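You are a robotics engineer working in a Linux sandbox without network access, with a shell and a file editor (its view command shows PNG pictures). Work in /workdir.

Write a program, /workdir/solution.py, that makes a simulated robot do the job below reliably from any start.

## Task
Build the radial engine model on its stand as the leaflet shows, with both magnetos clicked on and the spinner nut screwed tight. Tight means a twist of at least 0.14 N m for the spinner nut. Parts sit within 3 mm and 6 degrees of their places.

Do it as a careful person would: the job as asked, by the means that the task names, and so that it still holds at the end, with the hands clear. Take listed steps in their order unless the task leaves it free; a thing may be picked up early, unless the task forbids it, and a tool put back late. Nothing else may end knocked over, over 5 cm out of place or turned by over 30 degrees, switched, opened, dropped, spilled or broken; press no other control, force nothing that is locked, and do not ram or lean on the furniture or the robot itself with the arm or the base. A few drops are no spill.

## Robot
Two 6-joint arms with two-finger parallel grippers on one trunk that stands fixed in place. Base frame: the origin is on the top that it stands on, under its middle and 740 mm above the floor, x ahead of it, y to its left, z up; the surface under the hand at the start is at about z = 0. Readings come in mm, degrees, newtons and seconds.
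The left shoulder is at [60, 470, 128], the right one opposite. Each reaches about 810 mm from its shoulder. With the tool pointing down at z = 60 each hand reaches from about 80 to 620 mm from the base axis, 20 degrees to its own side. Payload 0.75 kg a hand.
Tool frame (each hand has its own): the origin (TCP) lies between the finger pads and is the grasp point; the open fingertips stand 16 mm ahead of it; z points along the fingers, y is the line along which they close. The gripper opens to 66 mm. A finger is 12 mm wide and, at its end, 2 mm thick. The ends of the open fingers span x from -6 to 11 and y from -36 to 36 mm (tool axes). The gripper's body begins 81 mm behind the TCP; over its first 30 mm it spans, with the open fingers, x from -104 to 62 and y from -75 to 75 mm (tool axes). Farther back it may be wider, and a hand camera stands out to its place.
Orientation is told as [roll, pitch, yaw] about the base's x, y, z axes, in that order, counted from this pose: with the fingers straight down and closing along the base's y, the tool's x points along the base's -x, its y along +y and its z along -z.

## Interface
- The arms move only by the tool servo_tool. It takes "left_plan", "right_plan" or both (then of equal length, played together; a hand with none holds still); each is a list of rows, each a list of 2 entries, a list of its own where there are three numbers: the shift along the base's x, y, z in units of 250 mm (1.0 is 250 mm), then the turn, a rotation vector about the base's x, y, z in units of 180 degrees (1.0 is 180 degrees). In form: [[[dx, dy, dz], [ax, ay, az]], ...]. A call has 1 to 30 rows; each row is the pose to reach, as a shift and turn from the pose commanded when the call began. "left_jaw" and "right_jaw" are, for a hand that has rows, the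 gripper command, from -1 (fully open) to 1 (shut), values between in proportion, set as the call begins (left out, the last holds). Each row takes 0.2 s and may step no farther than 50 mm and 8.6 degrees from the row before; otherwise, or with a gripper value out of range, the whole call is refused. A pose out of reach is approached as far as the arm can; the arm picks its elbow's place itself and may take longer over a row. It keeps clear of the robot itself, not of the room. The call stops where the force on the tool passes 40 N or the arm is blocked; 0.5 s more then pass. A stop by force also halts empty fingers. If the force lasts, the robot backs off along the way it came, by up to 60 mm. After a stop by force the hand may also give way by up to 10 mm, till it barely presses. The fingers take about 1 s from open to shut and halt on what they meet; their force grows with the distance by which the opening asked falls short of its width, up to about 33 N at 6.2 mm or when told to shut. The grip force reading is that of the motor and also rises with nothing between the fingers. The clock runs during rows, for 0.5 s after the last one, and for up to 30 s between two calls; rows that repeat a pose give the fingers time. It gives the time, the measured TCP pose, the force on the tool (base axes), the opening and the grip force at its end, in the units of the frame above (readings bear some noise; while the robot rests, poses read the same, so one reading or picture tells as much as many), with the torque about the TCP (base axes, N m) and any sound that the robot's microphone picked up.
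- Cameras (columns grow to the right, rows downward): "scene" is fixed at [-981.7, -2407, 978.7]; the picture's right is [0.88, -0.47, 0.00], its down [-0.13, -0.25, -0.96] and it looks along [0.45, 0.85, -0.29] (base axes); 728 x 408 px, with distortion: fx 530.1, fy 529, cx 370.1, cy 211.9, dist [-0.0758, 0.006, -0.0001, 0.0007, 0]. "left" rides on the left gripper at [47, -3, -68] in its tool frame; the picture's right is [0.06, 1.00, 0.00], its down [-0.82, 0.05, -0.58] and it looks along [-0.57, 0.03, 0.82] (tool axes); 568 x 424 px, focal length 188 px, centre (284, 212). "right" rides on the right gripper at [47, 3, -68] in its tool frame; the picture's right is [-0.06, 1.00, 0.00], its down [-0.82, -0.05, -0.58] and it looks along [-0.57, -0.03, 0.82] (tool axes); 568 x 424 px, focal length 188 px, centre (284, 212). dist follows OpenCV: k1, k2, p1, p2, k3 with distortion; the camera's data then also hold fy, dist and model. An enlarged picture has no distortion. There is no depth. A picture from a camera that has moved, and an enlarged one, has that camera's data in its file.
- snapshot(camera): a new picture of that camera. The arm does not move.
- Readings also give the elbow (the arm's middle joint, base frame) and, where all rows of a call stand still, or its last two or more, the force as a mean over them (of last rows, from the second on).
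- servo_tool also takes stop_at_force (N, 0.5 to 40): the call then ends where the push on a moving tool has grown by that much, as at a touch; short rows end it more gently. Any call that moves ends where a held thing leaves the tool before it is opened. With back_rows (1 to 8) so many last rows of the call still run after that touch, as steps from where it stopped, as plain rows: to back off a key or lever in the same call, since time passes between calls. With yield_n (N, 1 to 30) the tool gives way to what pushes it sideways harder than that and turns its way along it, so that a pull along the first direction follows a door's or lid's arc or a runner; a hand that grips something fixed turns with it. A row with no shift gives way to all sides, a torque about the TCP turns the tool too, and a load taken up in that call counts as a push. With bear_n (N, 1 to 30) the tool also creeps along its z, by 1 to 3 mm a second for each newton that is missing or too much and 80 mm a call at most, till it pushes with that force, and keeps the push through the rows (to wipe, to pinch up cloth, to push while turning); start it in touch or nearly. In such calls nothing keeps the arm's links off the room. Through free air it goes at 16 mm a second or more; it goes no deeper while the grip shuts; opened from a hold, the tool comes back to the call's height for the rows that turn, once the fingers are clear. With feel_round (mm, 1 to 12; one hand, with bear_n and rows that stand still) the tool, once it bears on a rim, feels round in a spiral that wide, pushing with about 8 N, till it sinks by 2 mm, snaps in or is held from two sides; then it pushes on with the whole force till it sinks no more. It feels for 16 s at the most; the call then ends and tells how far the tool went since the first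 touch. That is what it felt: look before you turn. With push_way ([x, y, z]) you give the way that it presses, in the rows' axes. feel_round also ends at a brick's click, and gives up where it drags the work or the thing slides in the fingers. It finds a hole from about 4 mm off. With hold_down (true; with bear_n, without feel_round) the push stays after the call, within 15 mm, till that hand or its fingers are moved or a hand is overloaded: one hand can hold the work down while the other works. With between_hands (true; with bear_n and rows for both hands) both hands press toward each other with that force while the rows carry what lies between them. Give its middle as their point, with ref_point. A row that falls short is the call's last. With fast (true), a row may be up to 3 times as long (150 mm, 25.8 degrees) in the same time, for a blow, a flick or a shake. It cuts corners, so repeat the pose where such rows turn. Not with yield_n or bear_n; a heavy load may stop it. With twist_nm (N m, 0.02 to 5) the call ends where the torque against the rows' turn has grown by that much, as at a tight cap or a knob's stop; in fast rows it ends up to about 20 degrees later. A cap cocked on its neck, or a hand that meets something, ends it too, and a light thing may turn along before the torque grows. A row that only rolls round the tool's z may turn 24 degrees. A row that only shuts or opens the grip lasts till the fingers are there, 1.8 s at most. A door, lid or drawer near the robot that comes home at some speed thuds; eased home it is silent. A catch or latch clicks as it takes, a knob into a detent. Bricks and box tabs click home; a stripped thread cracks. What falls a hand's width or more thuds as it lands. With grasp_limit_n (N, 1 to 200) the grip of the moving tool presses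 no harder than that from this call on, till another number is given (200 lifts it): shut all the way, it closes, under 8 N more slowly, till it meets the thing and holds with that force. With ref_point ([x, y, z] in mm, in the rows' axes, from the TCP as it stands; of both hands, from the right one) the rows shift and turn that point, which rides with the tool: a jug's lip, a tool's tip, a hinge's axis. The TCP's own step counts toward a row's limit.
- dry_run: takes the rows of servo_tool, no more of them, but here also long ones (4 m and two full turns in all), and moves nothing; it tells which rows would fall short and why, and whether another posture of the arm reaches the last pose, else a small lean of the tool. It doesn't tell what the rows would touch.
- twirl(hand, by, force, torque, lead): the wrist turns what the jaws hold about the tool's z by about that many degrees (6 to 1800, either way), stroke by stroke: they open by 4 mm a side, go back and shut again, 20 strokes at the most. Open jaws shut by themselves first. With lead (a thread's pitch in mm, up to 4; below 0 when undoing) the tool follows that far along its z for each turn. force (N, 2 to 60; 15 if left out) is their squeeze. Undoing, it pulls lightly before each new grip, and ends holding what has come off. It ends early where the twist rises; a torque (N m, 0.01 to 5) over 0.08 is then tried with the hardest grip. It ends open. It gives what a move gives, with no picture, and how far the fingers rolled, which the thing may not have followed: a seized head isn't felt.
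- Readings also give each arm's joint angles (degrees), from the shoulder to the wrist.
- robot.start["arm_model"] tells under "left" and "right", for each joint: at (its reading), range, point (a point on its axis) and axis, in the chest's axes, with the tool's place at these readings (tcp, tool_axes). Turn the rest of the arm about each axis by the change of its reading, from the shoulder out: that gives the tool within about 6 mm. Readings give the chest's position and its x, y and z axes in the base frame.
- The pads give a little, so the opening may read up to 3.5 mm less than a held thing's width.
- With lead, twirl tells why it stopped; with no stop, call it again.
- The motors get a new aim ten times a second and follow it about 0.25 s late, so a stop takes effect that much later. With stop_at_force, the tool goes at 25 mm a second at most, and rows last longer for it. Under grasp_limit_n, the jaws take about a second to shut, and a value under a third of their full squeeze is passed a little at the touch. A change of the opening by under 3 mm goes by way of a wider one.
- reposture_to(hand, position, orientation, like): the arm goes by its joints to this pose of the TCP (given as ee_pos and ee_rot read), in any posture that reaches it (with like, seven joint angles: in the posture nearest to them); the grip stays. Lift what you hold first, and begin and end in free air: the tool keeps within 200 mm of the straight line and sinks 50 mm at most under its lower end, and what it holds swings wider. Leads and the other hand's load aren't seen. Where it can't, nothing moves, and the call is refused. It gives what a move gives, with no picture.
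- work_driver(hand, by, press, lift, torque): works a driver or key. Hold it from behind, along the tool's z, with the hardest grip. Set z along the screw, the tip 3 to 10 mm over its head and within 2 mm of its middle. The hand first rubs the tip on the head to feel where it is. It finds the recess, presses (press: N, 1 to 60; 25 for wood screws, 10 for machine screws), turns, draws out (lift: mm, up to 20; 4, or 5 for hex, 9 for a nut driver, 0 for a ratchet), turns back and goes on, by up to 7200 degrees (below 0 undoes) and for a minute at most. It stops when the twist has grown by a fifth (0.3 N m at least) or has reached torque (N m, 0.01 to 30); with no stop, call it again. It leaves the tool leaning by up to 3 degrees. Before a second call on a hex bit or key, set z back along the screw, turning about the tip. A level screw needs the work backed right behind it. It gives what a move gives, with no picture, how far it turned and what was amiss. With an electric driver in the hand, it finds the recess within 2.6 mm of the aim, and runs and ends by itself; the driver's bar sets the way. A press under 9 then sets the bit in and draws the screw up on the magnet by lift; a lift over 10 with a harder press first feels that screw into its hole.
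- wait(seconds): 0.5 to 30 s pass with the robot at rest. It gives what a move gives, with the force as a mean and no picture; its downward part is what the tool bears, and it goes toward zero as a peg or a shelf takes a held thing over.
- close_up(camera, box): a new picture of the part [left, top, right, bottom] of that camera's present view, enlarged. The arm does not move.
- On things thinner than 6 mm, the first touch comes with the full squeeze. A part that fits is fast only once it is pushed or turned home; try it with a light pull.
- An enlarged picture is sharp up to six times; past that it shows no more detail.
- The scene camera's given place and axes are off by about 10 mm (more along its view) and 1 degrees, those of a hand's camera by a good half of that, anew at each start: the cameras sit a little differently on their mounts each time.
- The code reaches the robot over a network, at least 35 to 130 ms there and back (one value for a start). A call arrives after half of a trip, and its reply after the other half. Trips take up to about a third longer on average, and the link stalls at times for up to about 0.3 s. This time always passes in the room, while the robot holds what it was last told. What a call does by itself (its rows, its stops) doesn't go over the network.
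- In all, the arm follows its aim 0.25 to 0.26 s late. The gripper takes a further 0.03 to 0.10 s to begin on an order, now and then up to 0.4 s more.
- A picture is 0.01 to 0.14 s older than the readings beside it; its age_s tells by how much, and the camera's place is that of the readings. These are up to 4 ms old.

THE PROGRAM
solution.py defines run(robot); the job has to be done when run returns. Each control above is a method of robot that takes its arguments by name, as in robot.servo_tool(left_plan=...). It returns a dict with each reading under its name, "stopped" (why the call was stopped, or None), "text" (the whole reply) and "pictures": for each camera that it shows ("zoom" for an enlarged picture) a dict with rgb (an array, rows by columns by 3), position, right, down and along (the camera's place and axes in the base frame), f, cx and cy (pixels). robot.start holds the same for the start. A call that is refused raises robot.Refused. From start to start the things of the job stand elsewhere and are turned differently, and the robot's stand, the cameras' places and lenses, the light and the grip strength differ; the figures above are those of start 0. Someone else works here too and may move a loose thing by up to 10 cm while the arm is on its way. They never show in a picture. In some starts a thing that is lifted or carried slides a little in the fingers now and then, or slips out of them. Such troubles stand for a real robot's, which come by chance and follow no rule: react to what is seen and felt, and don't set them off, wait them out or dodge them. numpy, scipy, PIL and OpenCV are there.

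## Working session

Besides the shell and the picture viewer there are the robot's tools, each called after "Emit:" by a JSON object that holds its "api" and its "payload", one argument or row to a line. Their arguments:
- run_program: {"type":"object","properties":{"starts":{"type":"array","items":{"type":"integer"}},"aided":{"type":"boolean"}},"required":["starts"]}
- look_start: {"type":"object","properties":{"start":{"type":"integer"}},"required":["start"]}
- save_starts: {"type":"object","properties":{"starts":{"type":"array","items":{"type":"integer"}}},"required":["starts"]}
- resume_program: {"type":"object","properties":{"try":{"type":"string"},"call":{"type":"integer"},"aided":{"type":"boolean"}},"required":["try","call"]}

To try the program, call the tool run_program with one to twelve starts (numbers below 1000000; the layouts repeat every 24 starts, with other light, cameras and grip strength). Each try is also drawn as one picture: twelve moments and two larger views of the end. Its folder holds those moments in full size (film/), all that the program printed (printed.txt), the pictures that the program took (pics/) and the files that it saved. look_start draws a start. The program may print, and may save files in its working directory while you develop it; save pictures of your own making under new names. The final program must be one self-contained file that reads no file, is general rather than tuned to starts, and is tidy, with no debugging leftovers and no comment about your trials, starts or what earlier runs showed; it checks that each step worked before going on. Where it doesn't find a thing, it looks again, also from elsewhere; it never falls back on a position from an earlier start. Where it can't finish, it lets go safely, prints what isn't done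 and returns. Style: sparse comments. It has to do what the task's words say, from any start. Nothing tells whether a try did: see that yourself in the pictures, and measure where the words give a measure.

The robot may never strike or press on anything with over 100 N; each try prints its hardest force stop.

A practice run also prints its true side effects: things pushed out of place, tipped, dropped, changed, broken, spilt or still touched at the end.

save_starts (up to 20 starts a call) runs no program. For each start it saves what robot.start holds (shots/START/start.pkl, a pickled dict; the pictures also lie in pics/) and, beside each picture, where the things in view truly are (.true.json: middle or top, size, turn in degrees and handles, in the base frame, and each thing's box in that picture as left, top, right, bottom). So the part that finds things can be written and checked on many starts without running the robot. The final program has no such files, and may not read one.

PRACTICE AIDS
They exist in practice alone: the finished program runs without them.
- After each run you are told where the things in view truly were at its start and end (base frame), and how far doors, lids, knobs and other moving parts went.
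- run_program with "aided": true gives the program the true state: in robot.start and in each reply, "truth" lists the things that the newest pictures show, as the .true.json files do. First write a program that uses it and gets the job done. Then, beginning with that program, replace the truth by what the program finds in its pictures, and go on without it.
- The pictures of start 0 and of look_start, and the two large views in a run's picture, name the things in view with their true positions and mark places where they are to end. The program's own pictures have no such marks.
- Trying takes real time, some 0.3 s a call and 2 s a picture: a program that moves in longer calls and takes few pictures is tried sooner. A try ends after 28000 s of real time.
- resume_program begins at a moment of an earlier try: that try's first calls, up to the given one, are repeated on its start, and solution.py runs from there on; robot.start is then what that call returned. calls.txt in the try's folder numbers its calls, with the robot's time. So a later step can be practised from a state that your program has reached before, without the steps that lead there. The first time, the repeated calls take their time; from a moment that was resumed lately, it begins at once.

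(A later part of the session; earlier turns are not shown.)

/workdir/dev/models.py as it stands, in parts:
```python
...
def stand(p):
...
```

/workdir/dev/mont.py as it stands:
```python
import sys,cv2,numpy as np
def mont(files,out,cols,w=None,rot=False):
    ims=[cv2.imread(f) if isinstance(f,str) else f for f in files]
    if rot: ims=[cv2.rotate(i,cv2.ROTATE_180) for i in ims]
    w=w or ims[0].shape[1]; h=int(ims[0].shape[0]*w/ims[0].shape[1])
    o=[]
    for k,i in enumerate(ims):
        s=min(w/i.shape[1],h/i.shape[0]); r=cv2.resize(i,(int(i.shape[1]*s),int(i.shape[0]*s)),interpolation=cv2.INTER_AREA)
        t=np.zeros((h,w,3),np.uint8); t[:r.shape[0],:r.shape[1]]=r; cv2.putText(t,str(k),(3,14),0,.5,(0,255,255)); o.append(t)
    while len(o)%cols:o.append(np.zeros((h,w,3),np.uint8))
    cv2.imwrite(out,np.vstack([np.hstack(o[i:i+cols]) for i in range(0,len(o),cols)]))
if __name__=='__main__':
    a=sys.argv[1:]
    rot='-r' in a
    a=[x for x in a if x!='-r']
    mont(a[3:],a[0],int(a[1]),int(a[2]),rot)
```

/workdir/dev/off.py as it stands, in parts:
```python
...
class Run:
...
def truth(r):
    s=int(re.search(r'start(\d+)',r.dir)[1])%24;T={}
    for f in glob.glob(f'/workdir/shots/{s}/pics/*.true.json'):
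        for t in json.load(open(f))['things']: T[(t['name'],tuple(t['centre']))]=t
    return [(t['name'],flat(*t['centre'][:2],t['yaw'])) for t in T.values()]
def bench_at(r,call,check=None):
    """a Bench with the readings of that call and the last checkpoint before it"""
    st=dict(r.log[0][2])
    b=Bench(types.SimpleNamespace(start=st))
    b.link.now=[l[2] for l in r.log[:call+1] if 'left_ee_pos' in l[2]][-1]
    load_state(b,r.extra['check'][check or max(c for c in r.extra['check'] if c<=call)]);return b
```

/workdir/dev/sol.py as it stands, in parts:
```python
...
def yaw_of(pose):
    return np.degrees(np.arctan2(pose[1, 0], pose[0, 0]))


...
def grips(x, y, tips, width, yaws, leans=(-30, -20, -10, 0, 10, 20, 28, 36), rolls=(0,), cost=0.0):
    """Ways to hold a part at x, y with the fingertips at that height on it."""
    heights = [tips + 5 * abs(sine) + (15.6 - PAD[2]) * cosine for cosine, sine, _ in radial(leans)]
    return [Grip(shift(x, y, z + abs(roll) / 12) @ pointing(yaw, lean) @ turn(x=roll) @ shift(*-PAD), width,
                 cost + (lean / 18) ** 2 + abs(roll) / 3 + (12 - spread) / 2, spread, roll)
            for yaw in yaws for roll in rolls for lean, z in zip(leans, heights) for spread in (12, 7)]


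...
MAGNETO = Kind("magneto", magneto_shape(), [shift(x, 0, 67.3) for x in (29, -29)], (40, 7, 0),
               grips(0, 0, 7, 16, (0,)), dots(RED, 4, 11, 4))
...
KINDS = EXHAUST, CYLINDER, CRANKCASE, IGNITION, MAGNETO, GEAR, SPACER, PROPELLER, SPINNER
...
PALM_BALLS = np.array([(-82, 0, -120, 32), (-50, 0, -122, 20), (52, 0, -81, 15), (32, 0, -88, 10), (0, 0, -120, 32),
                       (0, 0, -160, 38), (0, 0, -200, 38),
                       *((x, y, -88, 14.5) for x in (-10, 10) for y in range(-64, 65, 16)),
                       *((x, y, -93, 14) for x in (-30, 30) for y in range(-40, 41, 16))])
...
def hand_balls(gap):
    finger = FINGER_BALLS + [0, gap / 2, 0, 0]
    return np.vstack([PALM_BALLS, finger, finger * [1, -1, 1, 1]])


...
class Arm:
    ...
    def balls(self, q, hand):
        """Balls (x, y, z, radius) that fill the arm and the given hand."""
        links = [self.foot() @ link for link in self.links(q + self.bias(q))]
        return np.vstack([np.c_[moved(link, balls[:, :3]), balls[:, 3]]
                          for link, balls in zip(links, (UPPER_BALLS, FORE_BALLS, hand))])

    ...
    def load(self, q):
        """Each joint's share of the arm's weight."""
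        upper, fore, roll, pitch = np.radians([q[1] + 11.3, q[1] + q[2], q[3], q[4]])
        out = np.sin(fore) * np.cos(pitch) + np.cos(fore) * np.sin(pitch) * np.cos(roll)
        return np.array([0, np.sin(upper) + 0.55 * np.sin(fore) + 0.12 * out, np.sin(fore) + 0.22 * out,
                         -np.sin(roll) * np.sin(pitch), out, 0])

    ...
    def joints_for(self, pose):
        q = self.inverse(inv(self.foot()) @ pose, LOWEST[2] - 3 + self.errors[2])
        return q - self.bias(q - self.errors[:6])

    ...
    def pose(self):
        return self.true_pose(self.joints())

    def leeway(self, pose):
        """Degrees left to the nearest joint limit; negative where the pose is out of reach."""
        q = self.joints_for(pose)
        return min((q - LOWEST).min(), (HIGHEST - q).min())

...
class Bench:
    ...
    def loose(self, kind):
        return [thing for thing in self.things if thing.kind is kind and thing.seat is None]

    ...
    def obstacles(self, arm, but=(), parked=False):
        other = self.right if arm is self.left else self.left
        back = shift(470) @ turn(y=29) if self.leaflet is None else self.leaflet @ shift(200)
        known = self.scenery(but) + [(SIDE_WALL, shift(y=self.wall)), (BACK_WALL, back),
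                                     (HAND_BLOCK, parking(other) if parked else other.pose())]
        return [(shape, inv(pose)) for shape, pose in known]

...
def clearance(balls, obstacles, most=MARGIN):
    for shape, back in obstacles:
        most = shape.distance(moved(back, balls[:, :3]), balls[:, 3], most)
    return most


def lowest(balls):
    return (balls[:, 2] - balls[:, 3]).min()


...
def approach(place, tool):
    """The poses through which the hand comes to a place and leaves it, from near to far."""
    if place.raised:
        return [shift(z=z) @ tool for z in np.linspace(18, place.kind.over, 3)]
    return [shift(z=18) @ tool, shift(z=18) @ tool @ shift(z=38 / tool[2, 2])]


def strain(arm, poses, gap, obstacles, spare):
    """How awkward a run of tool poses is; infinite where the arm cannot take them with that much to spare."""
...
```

```bash
cd /workdir/dev; ls ../runs/034_start66 ../runs/034_start66/film; cat > /tmp/a.py <<'E'
from off import *
r=Run('034_start66')
for n,p in truth(r): print(n,p[:2,3].round(),round(yaw_of(p)))
b=bench_at(r,422)
print([ (a.name,a.shoulder) for a in b.arms], b.leaflet[:3,3], b.stand[:3,3])
for t in b.things:
    if t.seat is None: print(t.kind.name,t.pose[:3,3].round())
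E
PYTHONPATH=.:$PYTHONPATH python3 /tmp/a.py; grep -n 'c8[0-9] ' ../runs/034_start66/notes.txt | cut -c1-400
```

```text
../runs/034_start66:
calls.txt
film
film.png
log.pkl
notes.txt
pics
printed.txt
solution.py

../runs/034_start66/film:
00_0s.png
01_31s.png
02_78s.png
03_104s.png
04_164s.png
05_235s.png
06_296s.png
07_410s.png
08_511s.png
09_634s.png
10_868s.png
11_916s.png
engine stand [330.  80.] -90
exhaust ring [ 430. -130.] -90
engine cylinder [ 96. 209.] 75
engine cylinder [199. 331.] 18
engine cylinder [404. 348.] 89
engine cylinder [312. 244.] 14
engine cylinder [565. 430.] -119
engine cylinder [238. 451.] 85
engine cylinder [406. 230.] 137
engine cylinder [302. 395.] -114
engine cylinder [489. 237.] -106
front crankcase [261. -86.] 6
ignition ring [ 184. -210.] -95
gear housing [191.  27.] 165
brass spacer [ 565. -190.] 122
wooden propeller [482.  69.] -89
[('left', array([ 60., 470., 128.])), ('right', array([  60., -470.,  128.]))] [535.81  79.57   0.  ] [329.14  78.74   0.  ]
propeller [480.  67.   0.]
magneto [ 689. -162.    0.]
brass spacer [ 562. -191.    0.]
gear housing [189.  26.   0.]
spinner nut [432. 521.   0.]
16:[c84 v23 t110] leaflet [535.81  79.57   1.47  -0.01  -0.08  -0.23] 0.86
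17:[c84 v23 t110] wall 0.80 [643.]
18:[c84 v23 t110] exhaust ring [(0.89, array([ 428., -131.]))]
19:[c84 v23 t110] cylinder [(0.56, array([405., 229.])), (0.55, array([487., 235.])), (0.53, array([237., 450.])), (0.53, array([403., 347.])), (0.52, array([199., 330.])), (0.52, array([311., 243.])), (0.48, array([563., 428.])), (0.48, array([ 95., 208.])), (0.46, array([301., 394.])), (0.24, array([ 405., -431.]))]
20:[c84 v23 t110] front crankcase [(0.61, array([260., -87.])), (0.07, array([ 426., -400.]))]
21:[c84 v23 t110] ignition ring [(0.61, array([ 182., -211.])), (0.11, array([696., 575.]))]
22:[c84 v23 t110] propeller [(0.67, array([480.,  67.])), (0.15, array([661., 427.]))]
23:[c84 v23 t110] magneto [(0.75, array([ 344., -267.])), (0.6, array([ 689., -162.]))]
24:[c84 v23 t110] brass spacer [(0.7, array([ 562., -191.])), (0.09, array([483., -21.]))]
25:[c84 v23 t110] gear housing [(0.7, array([189.,  26.])), (0.16, array([ 479., -340.]))]
26:[c84 v23 t110] spinner nut [(0.41, array([432., 521.])), (0.27, array([ 479., -333.]))]
27:[c87 v24 t146]   lying spinner nut 0.57 [ 0.52 -0.29 -0.08 -0.04 -0.09  0.  ]
28:[c89 v25 t150]   lying spinner nut 0.38 [ 0.43 -0.33 -0.69 -0.   -0.09  1.11]
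29:[c89 v25 t150] PICK exhaust ring 4.80 right 1.23 [ 427.96 -130.74] 
```

```bash
cd /workdir/dev; cat src/35_find* src/40_arm*
```

```text
# ---------------------------------------------------------------- finding

LYING = (8, 8, 1, 0.2, 0.2, 8)
SETTLED = (1.2, 1.2, 0.7, 0.2, 0.2, 1)
TABLE = np.mgrid[20:700:2.5, -480:700:2.5, 0:1].reshape(3, -1).T


def best_first(scored):
    return sorted(scored, key=lambda item: -item[0])


def open_places(view, scenery):
    """The points of the table that a view shows steeply enough."""
    places = TABLE[unit(view.eye - TABLE)[:, 2] > 0.58]
    return places[view.shows(places + 12 * UP, scenery, 12)]


def guesses(view, kind, places):
    """Poses at which colours and edges in one view suggest this kind of part, with their scores."""
    found, spots = [], kind.spots[:8]
    for yaw in np.arange(0, kind.period, 330 / kind.shape.size) if kind.period and not kind.marks else (0,):
        left, misses = places, np.zeros(len(places))
        for k, (colour, spot) in enumerate(spots):
            if len(left):
                misses += 1 - view.painted(colour, left + moved(turn(z=yaw), spot))
                keep = misses < 0.8 + 0.28 * (k + 1)
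                left, misses = left[keep], misses[keep]
        cells = left // 70 @ [100, 1, 0]
        for cell in np.unique(cells):
            here = left[cells == cell]
            points, _, normals = view.outline(kind.shape, flat(*here.mean(0)[:2], yaw))
            if len(points) > 20:
                every = len(points) // 70 + 1
                pixels = view.pixels(here[:, None] + moved(turn(z=yaw), points[::every]))
                scores = edge_match(view.slopes(1.6), pixels, normals[::every])
                scores *= 1 - misses[cells == cell] / len(spots)
                found.append((scores.max(), flat(*here[scores.argmax(), :2], yaw)))
    return found


def best_turn(views, marks, body, pose, yaws, others=()):
    """The pose, turned about its axis so that its marks lie best on edges."""
    poses, scores = [pose @ turn(z=yaw) for yaw in yaws], np.zeros(len(yaws))
    for view, (k, turned) in itertools.product(views, enumerate(poses)):
        points, pixels, normals = view.outline(marks, turned, others)
        shown = ~body.hides(points, moved(inv(turned), view.eye))
        if shown.any():
            scores[k] += shown.sum() * edge_match(view.slopes(0.8), pixels[None, shown], normals[shown])[0]
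    return poses[scores.argmax()]


def fit_lying(views, kind, pose, others, widths):
    fit = Fit(views, kind.shape, pose, LYING, widths, others)
    if kind.marks:
        turned = best_turn(views, kind.marks, kind.shape, fit.pose, range(-90, 90, 3), others)
        pose = shift(z=pose[2, 3] - turned[2, 3]) @ turned
        fit = Fit(views, kind.shape, pose, LYING, widths, others)
    return fit.pose


def evidence(view, kind, pose, others):
    """How clearly a view shows the part at this pose, and how much of it is in sight."""
    match, count = view.match(kind.shape, pose, others)
    spots = moved(pose, [spot for _, spot in kind.spots])
    glare = view.tones(view.pixels(spots)[:, None]).max((1, 2)) > 240
    seen = view.shows(spots, others) & ~glare
    paint = [view.painted((*colour[:2], (-9, 9)), spot[None])[0] for (colour, _), spot in zip(kind.spots, spots)]
    return match * np.sqrt((paint @ seen + 0.5) / (seen.sum() + 0.5)), count


def overlap(kind, pose, shape, other):
    return shape.distance(moved(inv(other) @ pose, kind.balls[:, :3]), kind.balls[:, 3], 0) < -3.5


def find(kind, views, scenery, number):
    """The likeliest poses of parts of one kind on the table, best first, each with its evidence."""
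    found = best_first(guess for view in views for guess in guesses(view, kind, open_places(view, scenery)))
    tried, judged = [], []
    for _, pose in found:
        if len(tried) > 6 + 3 * number:
            break
        if any(norm(pose[:2, 3] - p[:2, 3]) < 9 and abs(wrap(yaw_of(pose) - yaw_of(p))) < 25 for p in tried):
            continue
        tried.append(pose)
        middle = moved(pose, kind.shape.middle)
        near = [view for view in views if view.shows(moved(pose, kind.balls[:, :3]), scenery).mean() > 0.6]
        near = sorted(near, key=lambda view: norm(view.eye - middle))[:3]
        if near:
            pose = fit_lying(near, kind, pose, scenery, (3, 2, 1.5))
            scores, counts = np.transpose([evidence(view, kind, Fit([view], kind.shape, pose, SETTLED, (1.5, 1),
                                                                    scenery).pose, scenery) for view in near])
            weights = counts / norm([view.eye - middle for view in near], axis=1) ** 3 + 1e-12
            judged.append((np.average(scores, weights=weights), flat(*pose[:2, 3], yaw_of(pose))))
    kept = []
    for score, pose in best_first(judged):
        if not any(overlap(kind, pose, *other) for other in scenery + [(kind.shape, p) for _, p in kept]):
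            kept.append((score, pose))
    return kept


def lattice(reach, step):
    """Shifts in the x-y plane."""
    return np.mgrid[-reach:reach + 0.01:step, -reach:reach + 0.01:step, 0:1].reshape(3, -1).T


def hunt(view, shape, poses, steps, others):
    """Each pose, shifted by the step that lays its outline best on edges; the best of them first."""
    found = []
    for pose in poses:
        points, _, normals = view.outline(shape, pose, others)
        if len(points):
            every = len(points) // 200 + 1
            pixels = view.pixels(steps[:, None] + moved(pose, points[::every]))
            scores = edge_match(view.slopes(2.5), pixels, normals[::every])
            found.append((scores.max(), len(points), shift(*steps[scores.argmax()]) @ pose))
    few = max((count for _, count, _ in found), default=0) / 4
    return [pose for _, _, pose in sorted(found, key=lambda guess: -guess[0] * guess[1] / (guess[1] + few))]


def pin_down(view, kind, expected, poses, steps, slack, others, seat, about=None):
    """The evidence for a part, and its pose: near the expected one, unless it shows far better near another.

    Poses sunk into the seat, if one is given, do not count.
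    """
    def judge(pose, widths=(5, 3, 2, 1.5)):
        pose = Fit([view], kind.shape, pose, slack, widths, others, about).pose
        return *evidence(view, kind, pose, others), pose

    bar, _, pose = best_first([judge(expected), judge(expected, (2, 1.5))])[0]
    best = bar, pose
    for score, count, pose in map(judge, hunt(view, kind.shape, poses, steps, others)[:5] if bar < 0.55 else ()):
        worth = 0.9 * score - 3 / (count + 1) - 0.003 * norm(untwist(inv(expected) @ pose))
        if worth > bar and (seat is None or kind.height(pose, seat) > -2):
            bar, best = worth, (score, pose)
    return best


def find_leaflet(views):
    places = np.mgrid[430:660:4, -160:360:4, 0:1].reshape(3, -1).T
    scores = np.zeros(len(places))
    for view, band in itertools.product(views, range(-2, 5)):
        here = places[:, 1] // 80 == band
        points, _, normals = view.outline(LEAFLET, shift(*places[here].mean(0)))
        if len(points):
            pixels = view.pixels(places[here, None] + points)
            scores[here] += len(points) * edge_match(view.slopes(1.6), pixels, normals)
    fit = Fit(views, LEAFLET, shift(*places[scores.argmax()]), LYING, (8, 5, 3, 2))
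    note("leaflet", untwist(fit.pose), fit.quality)  #dbg
    return flat(*fit.pose[:2, 3], yaw_of(fit.pose))


def find_wall(views, nearest):
    """Where the table ends on the left: the first long edge beyond the arm's foot."""
    edge = Shape()
    edge.line((180, 0, 0), (660, 0, 0), 40)
    ys = np.arange(nearest - 10, nearest + 250, 2)
    matches, counts = np.moveaxis([[view.match(edge, shift(y=y)) for view in views] for y in ys], 2, 0)
    scores = (matches * counts).sum(1) / (counts.sum(1) + 10)
    note("wall", scores.max(), ys[scores > 0.75 * scores.max()])  #dbg
    return ys[np.argmax(scores > 0.75 * scores.max())]

# ---------------------------------------------------------------- moving

UPPER_ARM, ELBOW_STEP, FOREARM, HAND = 300.0, 59.55, 300.0, 199.7
LOWEST = np.array([-150, -95, 26, -165, -95, -169])
HIGHEST = np.array([150, 67, 170, 165, 122, 169])
PLAY = np.array([0.28, 0.58, 0.47, 0.1, 0.1, 0.28])  # how far each joint trails its command
SAG = np.array([0, 1.0, 0.56, 0.65, 0.45, 0])
SIDEWAYS = np.array([1, 0, 0, 1, 0, 1])
SHAKE = np.linspace(0.75, 0.12, 10) * (-1) ** np.arange(10)
WIDEST = 66.0
STILL = [[0, 0, 0], [0, 0, 0]]
UPPER_BALLS = np.array([(0, 0, 225, 22), (0, 0, 300, 28), (ELBOW_STEP, 0, 300, 45)])
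FORE_BALLS = np.array([(0, 0, z, 30) for z in range(60, 241, 45)], float)
PALM_BALLS = np.array([(-82, 0, -120, 32), (-50, 0, -122, 20), (52, 0, -81, 15), (32, 0, -88, 10), (0, 0, -120, 32),
                       (0, 0, -160, 38), (0, 0, -200, 38),
                       *((x, y, -88, 14.5) for x in (-10, 10) for y in range(-64, 65, 16)),
                       *((x, y, -93, 14) for x in (-30, 30) for y in range(-40, 41, 16))])
FINGER_BALLS = np.array([(x, y, z, r) for xs, y, z, r in (
    ((0, 3, 5.5, 8.4), 1.3, 14.3, 1.3), ((0, 3, 5.5, 8.2), 2.2, 10.8, 2.1), ((0, 4, 8), 3.3, 6.5, 3.1),
    ((-1, 3.5, 8), 5, 0.5, 4.5), ((-1.5, 7.5), 7.5, -8, 6.5), ((-2, 8), 10.5, -19, 9), ((-4, 10), 14, -33, 12),
    ((-8, 14), 16, -50, 13), ((-10, 10), 16, -68, 13)) for x in xs])


def hand_balls(gap):
    finger = FINGER_BALLS + [0, gap / 2, 0, 0]
    return np.vstack([PALM_BALLS, finger, finger * [1, -1, 1, 1]])


class Link:
    """The robot, with its latest readings and what it has heard."""

    def __init__(self, robot):
        self.robot, self.now, self.heard = robot, robot.start, ""

    def call(self, control, **arguments):
        try:
            reply = getattr(self.robot, control)(**arguments)
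        except self.robot.Refused as refusal:
            raise Trouble(f"{control} was refused: {refusal}") from refusal
        if "left_ee_pos" in reply:
            self.now = reply
        self.heard += str(reply.get("heard", ""))
        return reply


class Arm:
    """One arm. Poses given to it and by it are true ones: its calibration is applied here."""

    def __init__(self, link, name):
        self.link, self.name = link, name
        self.side = -1 if name == "left" else 1
        start = link.robot.start
        self.shoulder = np.add(start["arm_model"][name]["point"][1], np.round(start["chest position"]))
        self.lens = start["pictures"][name]
        self.given_mount = inv(self.read_pose()) @ self.camera_pose(self.lens)
        self.errors = np.zeros(24)  # joint offsets, joint flex, camera mount, foot
        self.held = self.hold = self.grip = None  # the thing in the fingers, its pose in tool axes, its grip
        self.misses = 0  # how often that thing would not go on
        self.reset()

    def reading(self, what):
        return np.array(self.link.now[f"{self.name}_{what}"], float)

    @property
    def gap(self):
        return float(self.reading("finger_gap"))

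    def read_pose(self):
        pose = shift(*self.reading("ee_pos"))
        pose[:3, :3] = Rotation.from_euler("xyz", self.reading("ee_rot"), degrees=True).as_matrix()
        return pose @ turn(y=180)

    @staticmethod
    def camera_pose(picture):
        pose = shift(*picture["position"])
        axes = np.array([picture["right"], picture["down"], picture["along"]]).T
        pose[:3, :3] = Rotation.from_matrix(axes).as_matrix()
        return pose

    def links(self, q):
        upper = flat(*self.shoulder[:2], self.side * q[0], self.shoulder[2]) @ turn(y=q[1])
        fore = upper @ shift(ELBOW_STEP, 0, UPPER_ARM) @ turn(y=q[2])
        wrist = fore @ flat(0, 0, self.side * q[3], FOREARM) @ turn(y=q[4])
        return upper, fore, wrist @ flat(0, 0, self.side * q[5], HAND)

    def forward(self, q):
        return self.links(q)[2]

    def balls(self, q, hand):
        """Balls (x, y, z, radius) that fill the arm and the given hand."""
        links = [self.foot() @ link for link in self.links(q + self.bias(q))]
        return np.vstack([np.c_[moved(link, balls[:, :3]), balls[:, 3]]
                          for link, balls in zip(links, (UPPER_BALLS, FORE_BALLS, hand))])

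    def heading(self, point):
        return np.degrees(np.arctan2(point[1] - self.shoulder[1], point[0] - self.shoulder[0]))

    def inverse(self, pose, straightest=0.0):
        """Joint angles for a pose, or for the nearest one with the elbow no straighter than that."""
        x, y, z = pose[:3, 3] - HAND * pose[:3, 2] - self.shoulder
        upper, kink = np.hypot(UPPER_ARM, ELBOW_STEP), np.arctan2(ELBOW_STEP, UPPER_ARM)
        cosine = (x * x + y * y + z * z - upper ** 2 - FOREARM ** 2) / (2 * upper * FOREARM)
        bend = max(np.arccos(np.clip(cosine, -1, 1)), np.radians(straightest) - kink)
        rise = np.arctan2(np.hypot(x, y), z) - np.arctan2(FOREARM * np.sin(bend), upper + FOREARM * np.cos(bend))
        waist, shoulder, elbow = np.degrees([np.arctan2(y, x), rise - kink, bend + kink])
        w = (turn(z=waist) @ turn(y=shoulder + elbow)).T @ pose
        wrist = np.degrees([np.arctan2(w[1, 2], w[0, 2]), np.arccos(np.clip(w[2, 2], -1, 1)),
                            np.arctan2(w[2, 1], -w[2, 0])])
        return np.r_[waist, shoulder, elbow, wrist] * [self.side, 1, 1, self.side, 1, self.side]

    def load(self, q):
        """Each joint's share of the arm's weight."""
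        upper, fore, roll, pitch = np.radians([q[1] + 11.3, q[1] + q[2], q[3], q[4]])
        out = np.sin(fore) * np.cos(pitch) + np.cos(fore) * np.sin(pitch) * np.cos(roll)
        return np.array([0, np.sin(upper) + 0.55 * np.sin(fore) + 0.12 * out, np.sin(fore) + 0.22 * out,
                         -np.sin(roll) * np.sin(pitch), out, 0])

    def bias(self, q):
        return self.errors[:6] + self.errors[6:12] * self.load(q)

    def mount(self):
        return self.given_mount @ twist(self.errors[12:18])

    def foot(self):
        return shift(*self.shoulder) @ twist(self.errors[18:]) @ shift(*-self.shoulder)

    def true_pose(self, q):
        return self.foot() @ self.forward(q + self.bias(q))

    def joints_for(self, pose):
        q = self.inverse(inv(self.foot()) @ pose, LOWEST[2] - 3 + self.errors[2])
        return q - self.bias(q - self.errors[:6])

    def joints(self):
        return self.inverse(self.read_pose())

    def pose(self):
        return self.true_pose(self.joints())

    def leeway(self, pose):
        """Degrees left to the nearest joint limit; negative where the pose is out of reach."""
        q = self.joints_for(pose)
        return min((q - LOWEST).min(), (HIGHEST - q).min())

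    def reset(self):
        """Estimates the standing command, which the robot does not tell, from where the arm rests."""
        self.trail = np.zeros(6)
        self.command = self.joints() - SAG * self.load(self.joints())

    def anchor(self, share):
        q = self.joints()
        self.command = self.command + share * (q + self.trail - SAG * self.load(q) - self.command)

    def rows(self, commands):
        start = self.forward(self.command)
        return [[((pose - start)[:3, 3] / 250).tolist(), (untwist(pose @ inv(start))[3:] / 180).tolist()]
                for pose in map(self.forward, commands)]

    def allows(self, pose):
        """Whether the robot lets the hand come that near to its own body."""
        rows = self.rows(np.linspace(self.command, self.joints_for(pose), 5)[1:])
        return "no clear posture" not in self.link.call("dry_run", **{f"{self.name}_plan": rows})["text"]

    def play(self, path, gap=None, shake=(), lead=12):
        """Goes through joint targets, one a row; lead is how fast it makes up for friction when a joint reverses."""
        before, commands = self.command - self.trail + SAG * self.load(self.command), [self.command]
        for q, jolt in itertools.zip_longest(np.clip(path, LOWEST - 3, HIGHEST + 3), shake, fillvalue=0):
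            self.trail = np.clip(self.trail + lead * np.where(abs(q - before) > 0.03, q - before, 0), -PLAY, PLAY)
            self.trail *= 1 - SIDEWAYS * bool(jolt)
            command, before = q + self.trail - SAG * self.load(q) + SIDEWAYS * jolt, q
            commands.extend(np.linspace(commands[-1], command, 2 + 2 * int(self.stride(commands[-1], command)))[1:])
        for k in range(1, len(commands), 30):
            reply = self.servo(self.rows(commands[k:k + 30]), gap)
            self.command = commands[:k + 30][-1]
            if reply["stopped"] or "out of reach" in reply["text"]:
                self.reset()
                return False
        return True

    def stride(self, a, b):
        """How many of the longest rows lie between two sets of joint angles."""
        move = untwist(inv(self.forward(a)) @ self.forward(b))
        return max(norm(move[:3]) / 47, norm(move[3:]) / 8.4)

    def go(self, way, gap):
        """Goes through joint stations, slowing at each."""
        path = [self.joints()]
        for q in way:
            probes = np.linspace(path[-1], q, 7)
            path.extend(np.linspace(path[-1], q, int(8.2 * max(map(self.stride, probes, probes[1:]))) + 2)[1:])
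            path.insert(-1, 0.25 * path[-2] + 0.75 * path[-1])
        return self.play(path[1:] + path[-1:] * 2, gap)

    def glide(self, *poses, step=10.0, start=None, rest=2, **options):
        """Goes in straight lines through the poses, by about step mm a row."""
        path = []
        for a, b in zip((self.pose() if start is None else start, *poses), poses):
            move = untwist(inv(a) @ b)
            rows = int(max(norm(move[:3]) / step, norm(move[3:]) / 4)) + 1
            path += [self.joints_for(a @ twist(move * k / rows)) for k in range(1, rows + 1)]
        return self.play(path + path[-1:] * rest, **options)

    def settle(self, goal, point, within):
        """Comes down to a pose, again and again, until a point that rides with the tool is that near, sideways.

        Friction holds the joints that swing the hand sideways wherever they stop; a fading shake centres them.
        """
        for k in range(9):
            miss = moved(goal, point) - moved(self.pose(), point)
            out, aside, up = moved(turn(z=-self.heading(goal[:3, 3])), miss) / (within * (1 + k / 8))
            tilt = norm(untwist(inv(goal) @ self.pose())[3:])
            note("   settle", np.array([out, aside, up]) * (within * (1 + k / 8)), tilt, self.joints() - self.joints_for(goal))  #dbg
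            if k:
                self.anchor(max(0.7 / k, 0.45))
                if abs(aside) < 1 and abs(out) < 2 and abs(up) < 8 and tilt < 2.5 * within:
                    return
            shake = SHAKE if not k or abs(aside) > 0.8 or tilt > 2 * within else ()
            heights = np.r_[np.linspace(max(-miss[2], 6), 12, len(shake) or 3), np.linspace(12, 0, 6), 0]
            if not self.play([self.joints_for(shift(z=z) @ goal) for z in heights], shake=shake):
                raise Trouble(f"the {self.name} hand met something")

    def servo(self, rows, gap):
        jaw = {} if gap is None else {f"{self.name}_jaw": float(np.clip(1 - 2 * gap / WIDEST, -1, 1))}
        return self.link.call("servo_tool", **{f"{self.name}_plan": rows}, **jaw)

    def jaws(self, gap):
        self.servo([STILL] * 5, gap)

    def look(self, points):
        """A picture, enlarged round the given points."""
        size = np.array(self.lens["rgb"].shape[1::-1])
        local = moved(inv(self.pose() @ self.mount()), points)
        pixels = self.lens["f"] * local[:, :2] / np.maximum(local[:, 2:], 5) + [self.lens["cx"], self.lens["cy"]]
        low, high = np.clip(pixels.min(0) - 8, 0, size), np.clip(pixels.max(0) + 8, 0, size)
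        half = size / 2 * np.clip(((high - low) / size).max(), 1 / 6, 1)
        middle = np.clip((low + high) / 2, half, size - half)
        if half[0] < 0.45 * size[0]:
            return self.view(self.close_up(middle - half, middle + half))
        return self.view(self.link.call("snapshot", camera=self.name)["pictures"][self.name])

    def look_wide(self):
        """The whole view at twice the sharpness, pieced together from its quarters."""
        size = np.array(self.lens["rgb"].shape[1::-1])
        quarters = [[self.close_up(size * [i, k] / 2, size * [i + 1, k + 1] / 2) for i in (0, 1)] for k in (0, 1)]
        return self.view(dict(quarters[0][0], rgb=np.vstack([np.hstack([q["rgb"] for q in row]) for row in quarters])))

    def close_up(self, low, high):
        box = [int(round(v)) for v in (*low, *high)]
        return self.link.call("close_up", camera=self.name, box=box)["pictures"]["zoom"]

    def view(self, picture):
        read = self.camera_pose(picture) @ inv(self.given_mount)
        read[:3, 3] = self.reading("ee_pos")
        return View(picture, self, self.inverse(read))
```

View /workdir/runs/034_start66/film.png

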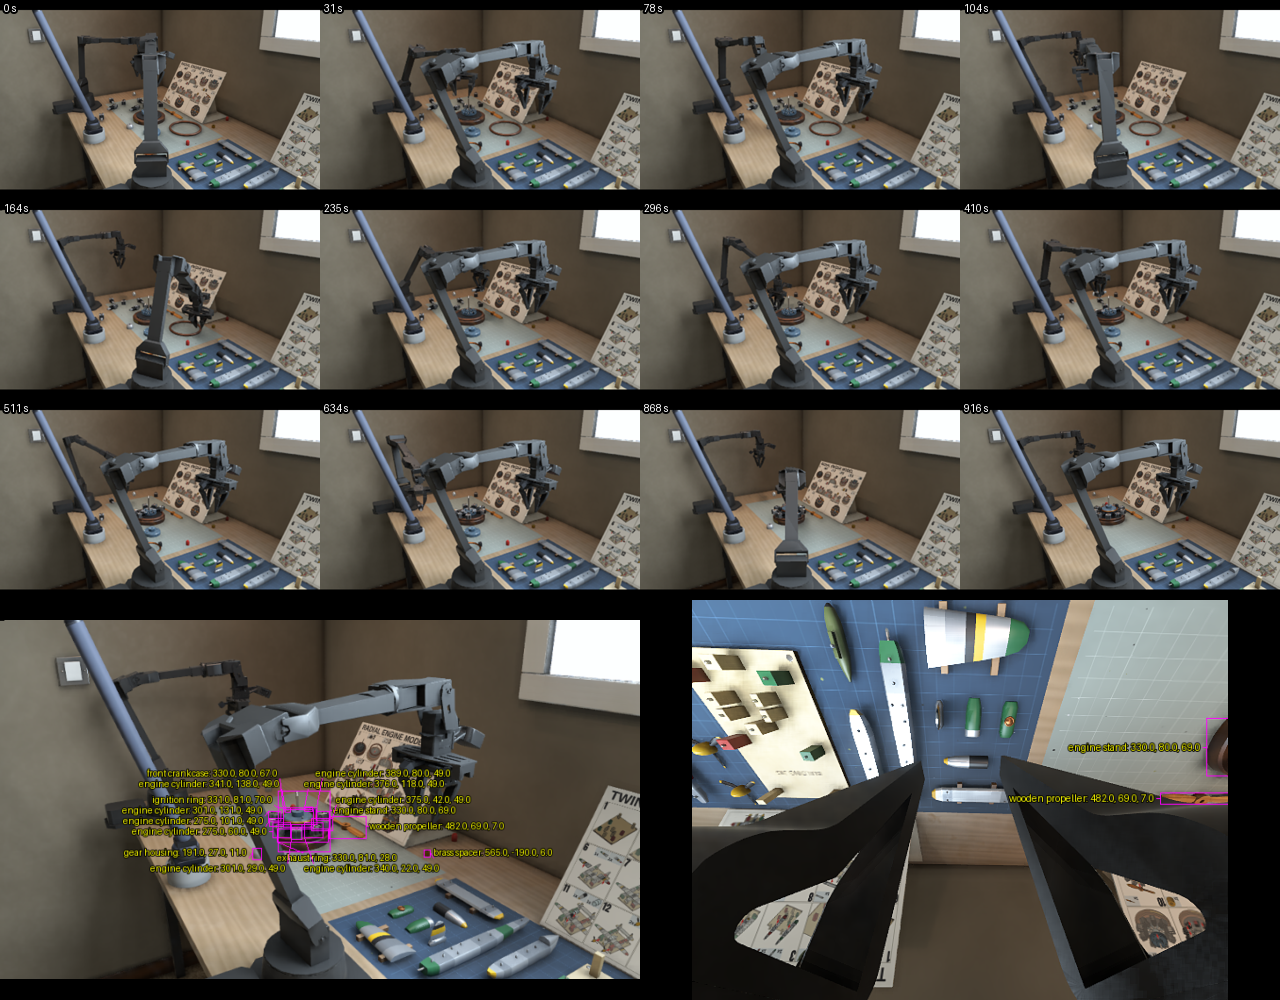

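```bash
cd /workdir/dev; cat > /tmp/a.py <<'E'
import json,glob,numpy as np
rows=[]
for s in range(24):
    T={}
    for f in glob.glob(f'/workdir/shots/{s}/pics/*.true.json'):
        for t in json.load(open(f))['things']: T[(t['name'],tuple(t['centre']))]=t
    for t in T.values():
        c=np.array(t['centre'][:2])
        d=min(np.linalg.norm(c-[60,470]),np.linalg.norm(c-[60,-470]))
        rows.append((round(d),s,t['name'],c))
    print(s,len(T),[ (t['name'],t['centre'][:2]) for t in T.values() if 'magn' in t['name'] or 'nut' in t['name']])
rows.sort(key=lambda r:-r[0])
for r in rows[:25]: print(r)
E
python3 /tmp/a.py; grep -h -E '\] (magneto|spinner nut|brass spacer|gear housing) \[' ../runs/03[34]_*/notes.txt ../runs/029_*/notes.txt| grep magneto | cut -c1-130
```

```text
0 16 [('magneto', [604.0, -153.0])]
1 16 []
2 16 []
3 16 []
4 16 [('magneto', [343.0, -346.0])]
5 16 []
6 16 []
7 16 []
8 16 []
9 16 []
10 16 []
11 16 []
12 16 [('magneto', [471.0, -321.0])]
13 16 []
14 16 [('magneto', [192.0, -131.0])]
15 16 []
16 16 []
17 16 [('magneto', [580.0, -121.0])]
18 16 []
19 16 []
20 16 [('magneto', [578.0, -177.0])]
21 16 []
22 16 []
23 16 [('magneto', [261.0, -226.0])]
(660, 17, 'brass spacer', array([ 630., -137.]))
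(639, 13, 'brass spacer', array([ 632., -186.]))
(630, 0, 'magneto', array([ 604., -153.]))
(626, 17, 'magneto', array([ 580., -121.]))
(618, 4, 'wooden propeller', array([471.,  -8.]))
(611, 22, 'wooden propeller', array([474.,  21.]))
(599, 12, 'wooden propeller', array([483.,  46.]))
(596, 15, 'wooden propeller', array([478.,  45.]))
(595, 20, 'magneto', array([ 578., -177.]))
(586, 10, 'wooden propeller', array([489.,  71.]))
(585, 15, 'engine cylinder', array([616., 289.]))
(583, 16, 'wooden propeller', array([467.,  53.]))
(582, 2, 'wooden propeller', array([487.,  75.]))
(582, 18, 'wooden propeller', array([482.,  69.]))
(581, 1, 'wooden propeller', array([500.,  90.]))
(581, 8, 'exhaust ring', array([423., -16.]))
(580, 4, 'brass spacer', array([ 599., -256.]))
(579, 7, 'wooden propeller', array([478.,  70.]))
(579, 11, 'wooden propeller', array([494.,  86.]))
(577, 18, 'brass spacer', array([ 565., -190.]))
(576, 13, 'wooden propeller', array([471.,  66.]))
(575, 0, 'exhaust ring', array([430., -30.]))
(567, 14, 'wooden propeller', array([469.,  78.]))
(566, 5, 'wooden propeller', array([496., 109.]))
(566, 14, 'brass spacer', array([ 569., -222.]))
[c94 v27 t111] magneto [(0.71, array([289., -61.])), (0.57, array([ 464., -245.])), (-0.0, array([288., -74.]))]
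[c377 v100 t653] magneto []
[c85 v23 t116] magneto [(0.84, array([ 346., -345.])), (0.73, array([ 553., -237.]))]
[c84 v23 t101] magneto [(0.84, array([ 511., -338.])), (0.82, array([ 101., -128.]))]
[c84 v23 t101] magneto [(0.7, array([ 552., -194.])), (0.66, array([ 599., -287.]))]
[c82 v22 t95] magneto [(0.76, array([ 501., -190.])), (0.69, array([ 465., -190.]))]
[c84 v23 t108] magneto [(0.75, array([492., -58.])), (0.56, array([ 484., -268.]))]
[c627 v161 t1258] magneto []
[c84 v23 t101] magneto [(0.73, array([ 96., -99.])), (0.57, array([ 465., -295.]))]
[c82 v22 t96] magneto [(0.79, array([ 472., -323.])), (0.75, array([ 507., -329.]))]
[c84 v23 t104] magneto [(0.71, array([ 194., -252.])), (0.62, array([ 590., -118.]))]
[c84 v23 t99] magneto [(0.73, array([ 576., -176.])), (0.72, array([ 540., -158.]))]
[c84 v23 t110] magneto [(0.71, array([194., -89.])), (0.6, array([ 238., -275.]))]
[c85 v23 t137] magneto [(0.84, array([ 194., -133.])), (0.65, array([ 677., -251.]))]
[c87 v24 t135] magneto [(0.75, array([ 568., -274.])), (0.69, array([ 317., -254.])), (0.02, array([ 554., -276.]))]
[c87 v24 t128] magneto [(0.75, array([ 448., -317.])), (0.74, array([ 586., -251.]))]
[c84 v23 t110] magneto [(0.75, array([ 344., -267.])), (0.6, array([ 689., -162.]))]
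[c80 v21 t100] magneto [(0.77, array([ 398., -251.])), (0.7, array([ 120., -115.]))]
[c84 v23 t105] magneto [(0.83, array([ 481., -271.])), (0.74, array([ 154., -102.]))]
[c84 v23 t104] magneto [(0.85, array([ 307., -354.])), (0.67, array([ 639., -252.]))]
[c84 v23 t106] magneto [(0.69, array([ 260., -229.])), (0.56, array([ 292., -331.]))]
[c93 v27 t145] magneto [(0.77, array([ 281., -198.])), (0.6, array([ 453., -280.]))]
[c84 v23 t96] magneto [(0.59, array([ 345., -267.])), (0.54, array([ 690., -163.]))]
[c84 v23 t95] magneto [(0.69, array([ 469., -188.])), (0.68, array([ 604., -151.])), (0.01, array([ 587., -149.]))]
[c84 v23 t97] magneto [(0.78, array([291., -54.])), (0.67, array([ 367., -289.]))]
[c95 v25 t122] magneto [(0.82, array([289., -62.])), (0.58, array([ 464., -245.])), (-0.02, array([287., -74.]))]
[c84 v23 t98] magneto [(0.68, array([ 599., -166.])), (0.61, array([ 305., -279.]))]
[c90 v25 t104] magneto [(0.82, array([ 345., -344.])), (0.74, array([ 554., -237.]))]
[c643 v171 t1173] magneto []
[c705 v183 t1225] magneto []
[c779 v197 t1287] magneto []
[c853 v211 t1351] magneto []
[c915 v223 t1400] magneto []
[c977 v235 t1452] magneto []
[c1039 v247 t1502] magneto []
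[c1113 v261 t1566] magneto []
[c84 v23 t96] magneto [(0.77, array([ 397., -259.])), (0.76, array([ 537., -246.])), (0.03, array([ 385., -249.]))]
[c84 v23 t96] magneto [(0.73, array([ 281., -199.])), (0.51, array([ 454., -280.]))]
[c685 v180 t1241] magneto []
[c759 v194 t1302] magneto []
[c821 v206 t1348] magneto []
[c84 v23 t98] magneto [(0.72, array([ 194., -251.])), (0.64, array([ 590., -118.])), (0.02, array([ 571., -117.]))]
[c628 v157 t1170] magneto []
[c702 v171 t1232] magneto []
[c774 v185 t1287] magneto []
[c858 v201 t1355] magneto []
[c930 v215 t1411] magneto []
[c1014 v231 t1479] magneto []
[c1086 v245 t1534] magneto []
[c1160 v259 t1596] magneto []
[c144 v47 t201] magneto [(0.73, array([ 576., -176.])), (0.72, array([ 541., -158.])), (0.01, array([ 555., -171.]))]
```

```bash
cd /workdir/dev; grep -l '690., -163' ../runs/0[23]*/notes.txt; for f in $(grep -l '690., -163' ../runs/0[23]*/notes.txt); do grep -E 'PICK magneto|TROUBLE|TIGHT' $f | head; done; cat > /tmp/a.py <<'E'
from off import *
r=Run('034_start66')
b=bench_at(r,422)
t=b.loose(MAGNETO)[0];a=b.right
print(a.errors.round(1), b.leaflet[:3,3])
obs=b.obstacles(a,[t],True)
for lean in (28,36,40,44,48,52,56,60):
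    g=grips(0,0,7,16,(0,),(lean,))[0]
    best=[]
    for k,tn in enumerate(MAGNETO.turns):
        tool=t.pose@tn@g.tool
        poses=[tool,*approach(t,tool)]
        lw=[a.leeway(p) for p in poses]
        best.append((min(lw),k,np.round(lw,1),a.joints_for(poses[1]).round(),strain(a,poses,28,obs,True), clearance(np.vstack([a.balls(a.joints_for(p),hand_balls(28)) for p in poses]),obs,50), lowest(a.balls(a.joints_for(tool),PALM_BALLS))))
    print(lean,max(best,key=lambda x:x[0]))
E
PYTHONPATH=.:$PYTHONPATH python3 /tmp/a.py; cat src/10_geom*
```

```text
../runs/029_start42/notes.txt
[c353 v100 t655] TROUBLE the ignition ring is not where it was
[c397 v111 t716] PICK magneto 4.02 right 2.42 [ 344.91 -267.34] 
[c422 v116 t777] PICK magneto 9.37 right 4.00 [ 690.43 -162.62] 
[c654 v150 t1285] TIGHT 0.07 [0.03 0.05 0.08 0.03 0.05 0.04 0.02 0.18 0.2  0.28] 1866
[ 0.6  0.6  0.  -1.6  0.3 -0.8 -0.   0.  -0.   0.1 -0.1  0.  -0.4  0.4  6.9 -1.2  0.  -0.  -0.2  0.7 -2.2 -0.  -0.6  0. ] [535.81  79.57   0.  ]
28 (-2.978065778625769, 3, array([-3. , -3. ,  1.7]), array([25., 64., 23.,  4., 65., -3.]), inf, -21.332638814419624, 56.209898163009456)
36 (9.841948494573415, 3, array([ 9.8, 10.8, 21.3]), array([25., 56., 41.,  5., 46., -4.]), inf, -18.2657453815182, 44.87623897366723)
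40 (12.951875175072082, 3, array([13. , 14.2, 24.8]), array([25., 53., 49.,  6., 38., -5.]), inf, -15.328376048291801, 38.3599666933317)
44 (15.143828335261041, 3, array([15.1, 16.6, 27.7]), array([25., 50., 56.,  7., 30., -6.]), inf, -12.516232557299162, 31.617833090799948)
48 (16.68519748363869, 3, array([16.7, 18.3, 30.1]), array([25., 49., 61.,  9., 22., -9.]), inf, -9.843016589404868, 24.682687791570274)
52 (17.701617265335138, 3, array([17.7, 19.4, 32.1]), array([ 25.,  48.,  66.,  14.,  15., -13.]), inf, -7.3217562826207825, 17.588322588624905)
56 (18.263866282188737, 3, array([18.3, 20.1, 33.8]), array([ 25.,  47.,  70.,  25.,   8., -24.]), inf, -4.964754228315513, 10.369326610135158)
60 (18.417482009180937, 3, array([18.4, 20.4, 22.8]), array([ 25.,  47.,  73.,  83.,   3., -82.]), inf, -2.7834054460291497, 3.060911568180785)
"""Builds the radial engine model on its stand, in the leaflet's order.

Lengths are in mm and angles in degrees; a pose is a 4 x 4 matrix in the base frame.
"""
import collections
import contextlib
import functools
import itertools

import cv2
import numpy as np
from numpy.linalg import inv, norm
from scipy.optimize import least_squares
from scipy.sparse.csgraph import dijkstra
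from scipy.spatial import ConvexHull
from scipy.spatial.transform import Rotation

EYE = np.eye(4)
UP = np.array([0.0, 0.0, 1.0])


class Trouble(Exception):
    """A step did not work out."""


# ---------------------------------------------------------------- geometry

def shift(x=0.0, y=0.0, z=0.0):
    pose = np.eye(4)
    pose[:3, 3] = x, y, z
    return pose


def turn(x=0.0, y=0.0, z=0.0):
    pose = np.eye(4)
    pose[:3, :3] = cv2.Rodrigues(np.radians([x, y, z]))[0]
    return pose


def twist(v):
    return shift(*v[:3]) @ turn(*v[3:])


def untwist(pose):
    return np.r_[pose[:3, 3], Rotation.from_matrix(pose[:3, :3]).as_rotvec(degrees=True)]


def flat(x, y, yaw=0.0, z=0.0):
    return shift(x, y, z) @ turn(z=yaw)


def moved(pose, points):
    return np.asarray(points, float) @ pose[:3, :3].T + pose[:3, 3]


def yaw_of(pose):
    return np.degrees(np.arctan2(pose[1, 0], pose[0, 0]))


def tilt_of(pose):
    return np.degrees(np.arccos(np.clip(pose[2, 2], -1, 1)))


def wrap(angle, period=360.0):
    return (angle + period / 2) % period - period / 2


def unit(v):
    return v / np.maximum(norm(v, axis=-1, keepdims=True), 1e-9)


def radial(degrees):
    a = np.radians(degrees)
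    return np.stack([np.cos(a), np.sin(a), 0 * a], -1)


def around(n):
    return (np.arange(n) + 0.5) * 360 / n


def pointing(yaw, lean=0.0):
    """Tool orientation: fingers down, camera looking along yaw, tips leaning that way."""
    return turn(z=yaw) @ turn(y=180 - lean)
```

```bash
cd /workdir/dev; cat > /tmp/a.py <<'E'
from off import *
import sol
names={id(v):k for k,v in vars(sol).items() if isinstance(v,Shape)}
names.update({id(k.shape):k.name for k in KINDS})
for run,c in (('034_start66',422),('029_start42',422)):
  r=Run(run)
  b=bench_at(r,c)
  t=b.loose(MAGNETO)[0];a=b.right
  print(b.leaflet[:3,3],[(x.kind.name,x.pose[:2,3].round()) for x in b.things if x.seat is None])
  obs=b.obstacles(a,[t],True)
  for lean in (32,36,40,44):
    g=grips(0,0,7,16,(0,),(lean,))[0]
    for k,tn in enumerate(MAGNETO.turns):
        tool=t.pose@tn@g.tool
        poses=[tool,*approach(t,tool)]
        lw=[a.leeway(p) for p in poses]
        if min(lw)>1:
            balls=np.vstack([a.balls(a.joints_for(p),hand_balls(28)) for p in poses])
            cl=sorted((round(clearance(balls,[o],50)),names.get(id(o[0]))) for o in obs)
            print(lean,round(yaw_of(t.pose@tn)),round(min(lw),1),cl[:2],strain(a,poses,28,obs,True))
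E
PYTHONPATH=.:$PYTHONPATH python3 /tmp/a.py; grep -n -A12 'def leaflet' src/25_parts*; grep -n LEAFLET src/25_parts*
```

```text
[535.81  79.57   0.  ] [('propeller', array([480.,  67.])), ('magneto', array([ 689., -162.])), ('brass spacer', array([ 562., -191.])), ('gear housing', array([189.,  26.])), ('spinner nut', array([432., 521.]))]
32 29 2.9 [(-21, 'LEAFLET'), (11, 'BACK_WALL')] inf
36 14 8.7 [(-36, 'LEAFLET'), (21, 'BACK_WALL')] inf
36 29 9.8 [(-18, 'LEAFLET'), (20, 'BACK_WALL')] inf
36 44 7.2 [(2, 'LEAFLET'), (19, 'BACK_WALL')] inf
40 -1 7.2 [(-50, 'LEAFLET'), (26, 'brass spacer')] inf
40 14 11.9 [(-34, 'LEAFLET'), (26, 'brass spacer')] inf
40 29 13.0 [(-15, 'LEAFLET'), (26, 'brass spacer')] inf
40 44 10.6 [(6, 'LEAFLET'), (25, 'BACK_WALL')] 1.7057317841283337
40 59 3.6 [(3, 'BACK_WALL'), (13, 'LEAFLET')] 3.9519802108752646
44 -1 9.8 [(-50, 'LEAFLET'), (20, 'brass spacer')] inf
44 14 14.2 [(-33, 'LEAFLET'), (20, 'brass spacer')] inf
44 29 15.1 [(-13, 'LEAFLET'), (20, 'brass spacer')] inf
44 44 13.0 [(10, 'LEAFLET'), (29, 'BACK_WALL')] 0.9005306030120456
44 59 6.8 [(6, 'BACK_WALL'), (16, 'LEAFLET')] 2.090949194313108
[537.02  79.31   0.  ] [('propeller', array([481.,  67.])), ('magneto', array([ 690., -163.])), ('brass spacer', array([ 563., -192.])), ('gear housing', array([191.,  26.])), ('spinner nut', array([433., 521.]))]
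32 32 1.6 [(-17, 'LEAFLET'), (11, 'BACK_WALL')] inf
36 17 8.9 [(-32, 'LEAFLET'), (21, 'BACK_WALL')] inf
36 32 9.3 [(-14, 'LEAFLET'), (21, 'BACK_WALL')] inf
36 47 5.9 [(4, 'LEAFLET'), (17, 'BACK_WALL')] 4.622727931270439
36 2 3.0 [(-47, 'LEAFLET'), (22, 'BACK_WALL')] inf
40 17 12.1 [(-30, 'LEAFLET'), (26, 'brass spacer')] inf
40 32 12.5 [(-11, 'LEAFLET'), (26, 'brass spacer')] inf
40 47 9.5 [(10, 'LEAFLET'), (22, 'BACK_WALL')] 0.9413798756497607
40 2 8.1 [(-47, 'LEAFLET'), (26, 'brass spacer')] inf
44 17 14.3 [(-29, 'LEAFLET'), (20, 'brass spacer')] inf
44 32 14.7 [(-8, 'LEAFLET'), (24, 'brass spacer')] inf
44 47 11.9 [(14, 'LEAFLET'), (26, 'BACK_WALL')] 1.007972184710555
44 62 4.5 [(3, 'BACK_WALL'), (17, 'LEAFLET')] 4.109956754625301
44 2 10.6 [(-47, 'LEAFLET'), (20, 'brass spacer')] inf
45:def leaflet_shape():
46-    shape = Shape()
47-    board = shift(z=2) @ turn(y=29.8)
48-    corners = [(0, -211.4, 0), (0, 211.4, 0), (0, 211.4, 301.6), (0, -211.4, 301.6)]
49-    for i in range(4):
50-        shape.line(corners[i], corners[i - 1], 25, board)
51-    shape.solid(np.vstack([moved(board, corners), list(itertools.product((0, 195), (-211.4, 211.4), (0,)))]))
52-    return shape
53-
54-
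55-def exhaust_shape():
56-    shape = Shape()
57-    shape.torus(77.9, 5.8, 70)
143:STAND, STAND_MARKS, LEAFLET = stand_shape(), stand_marks(), leaflet_shape()
```

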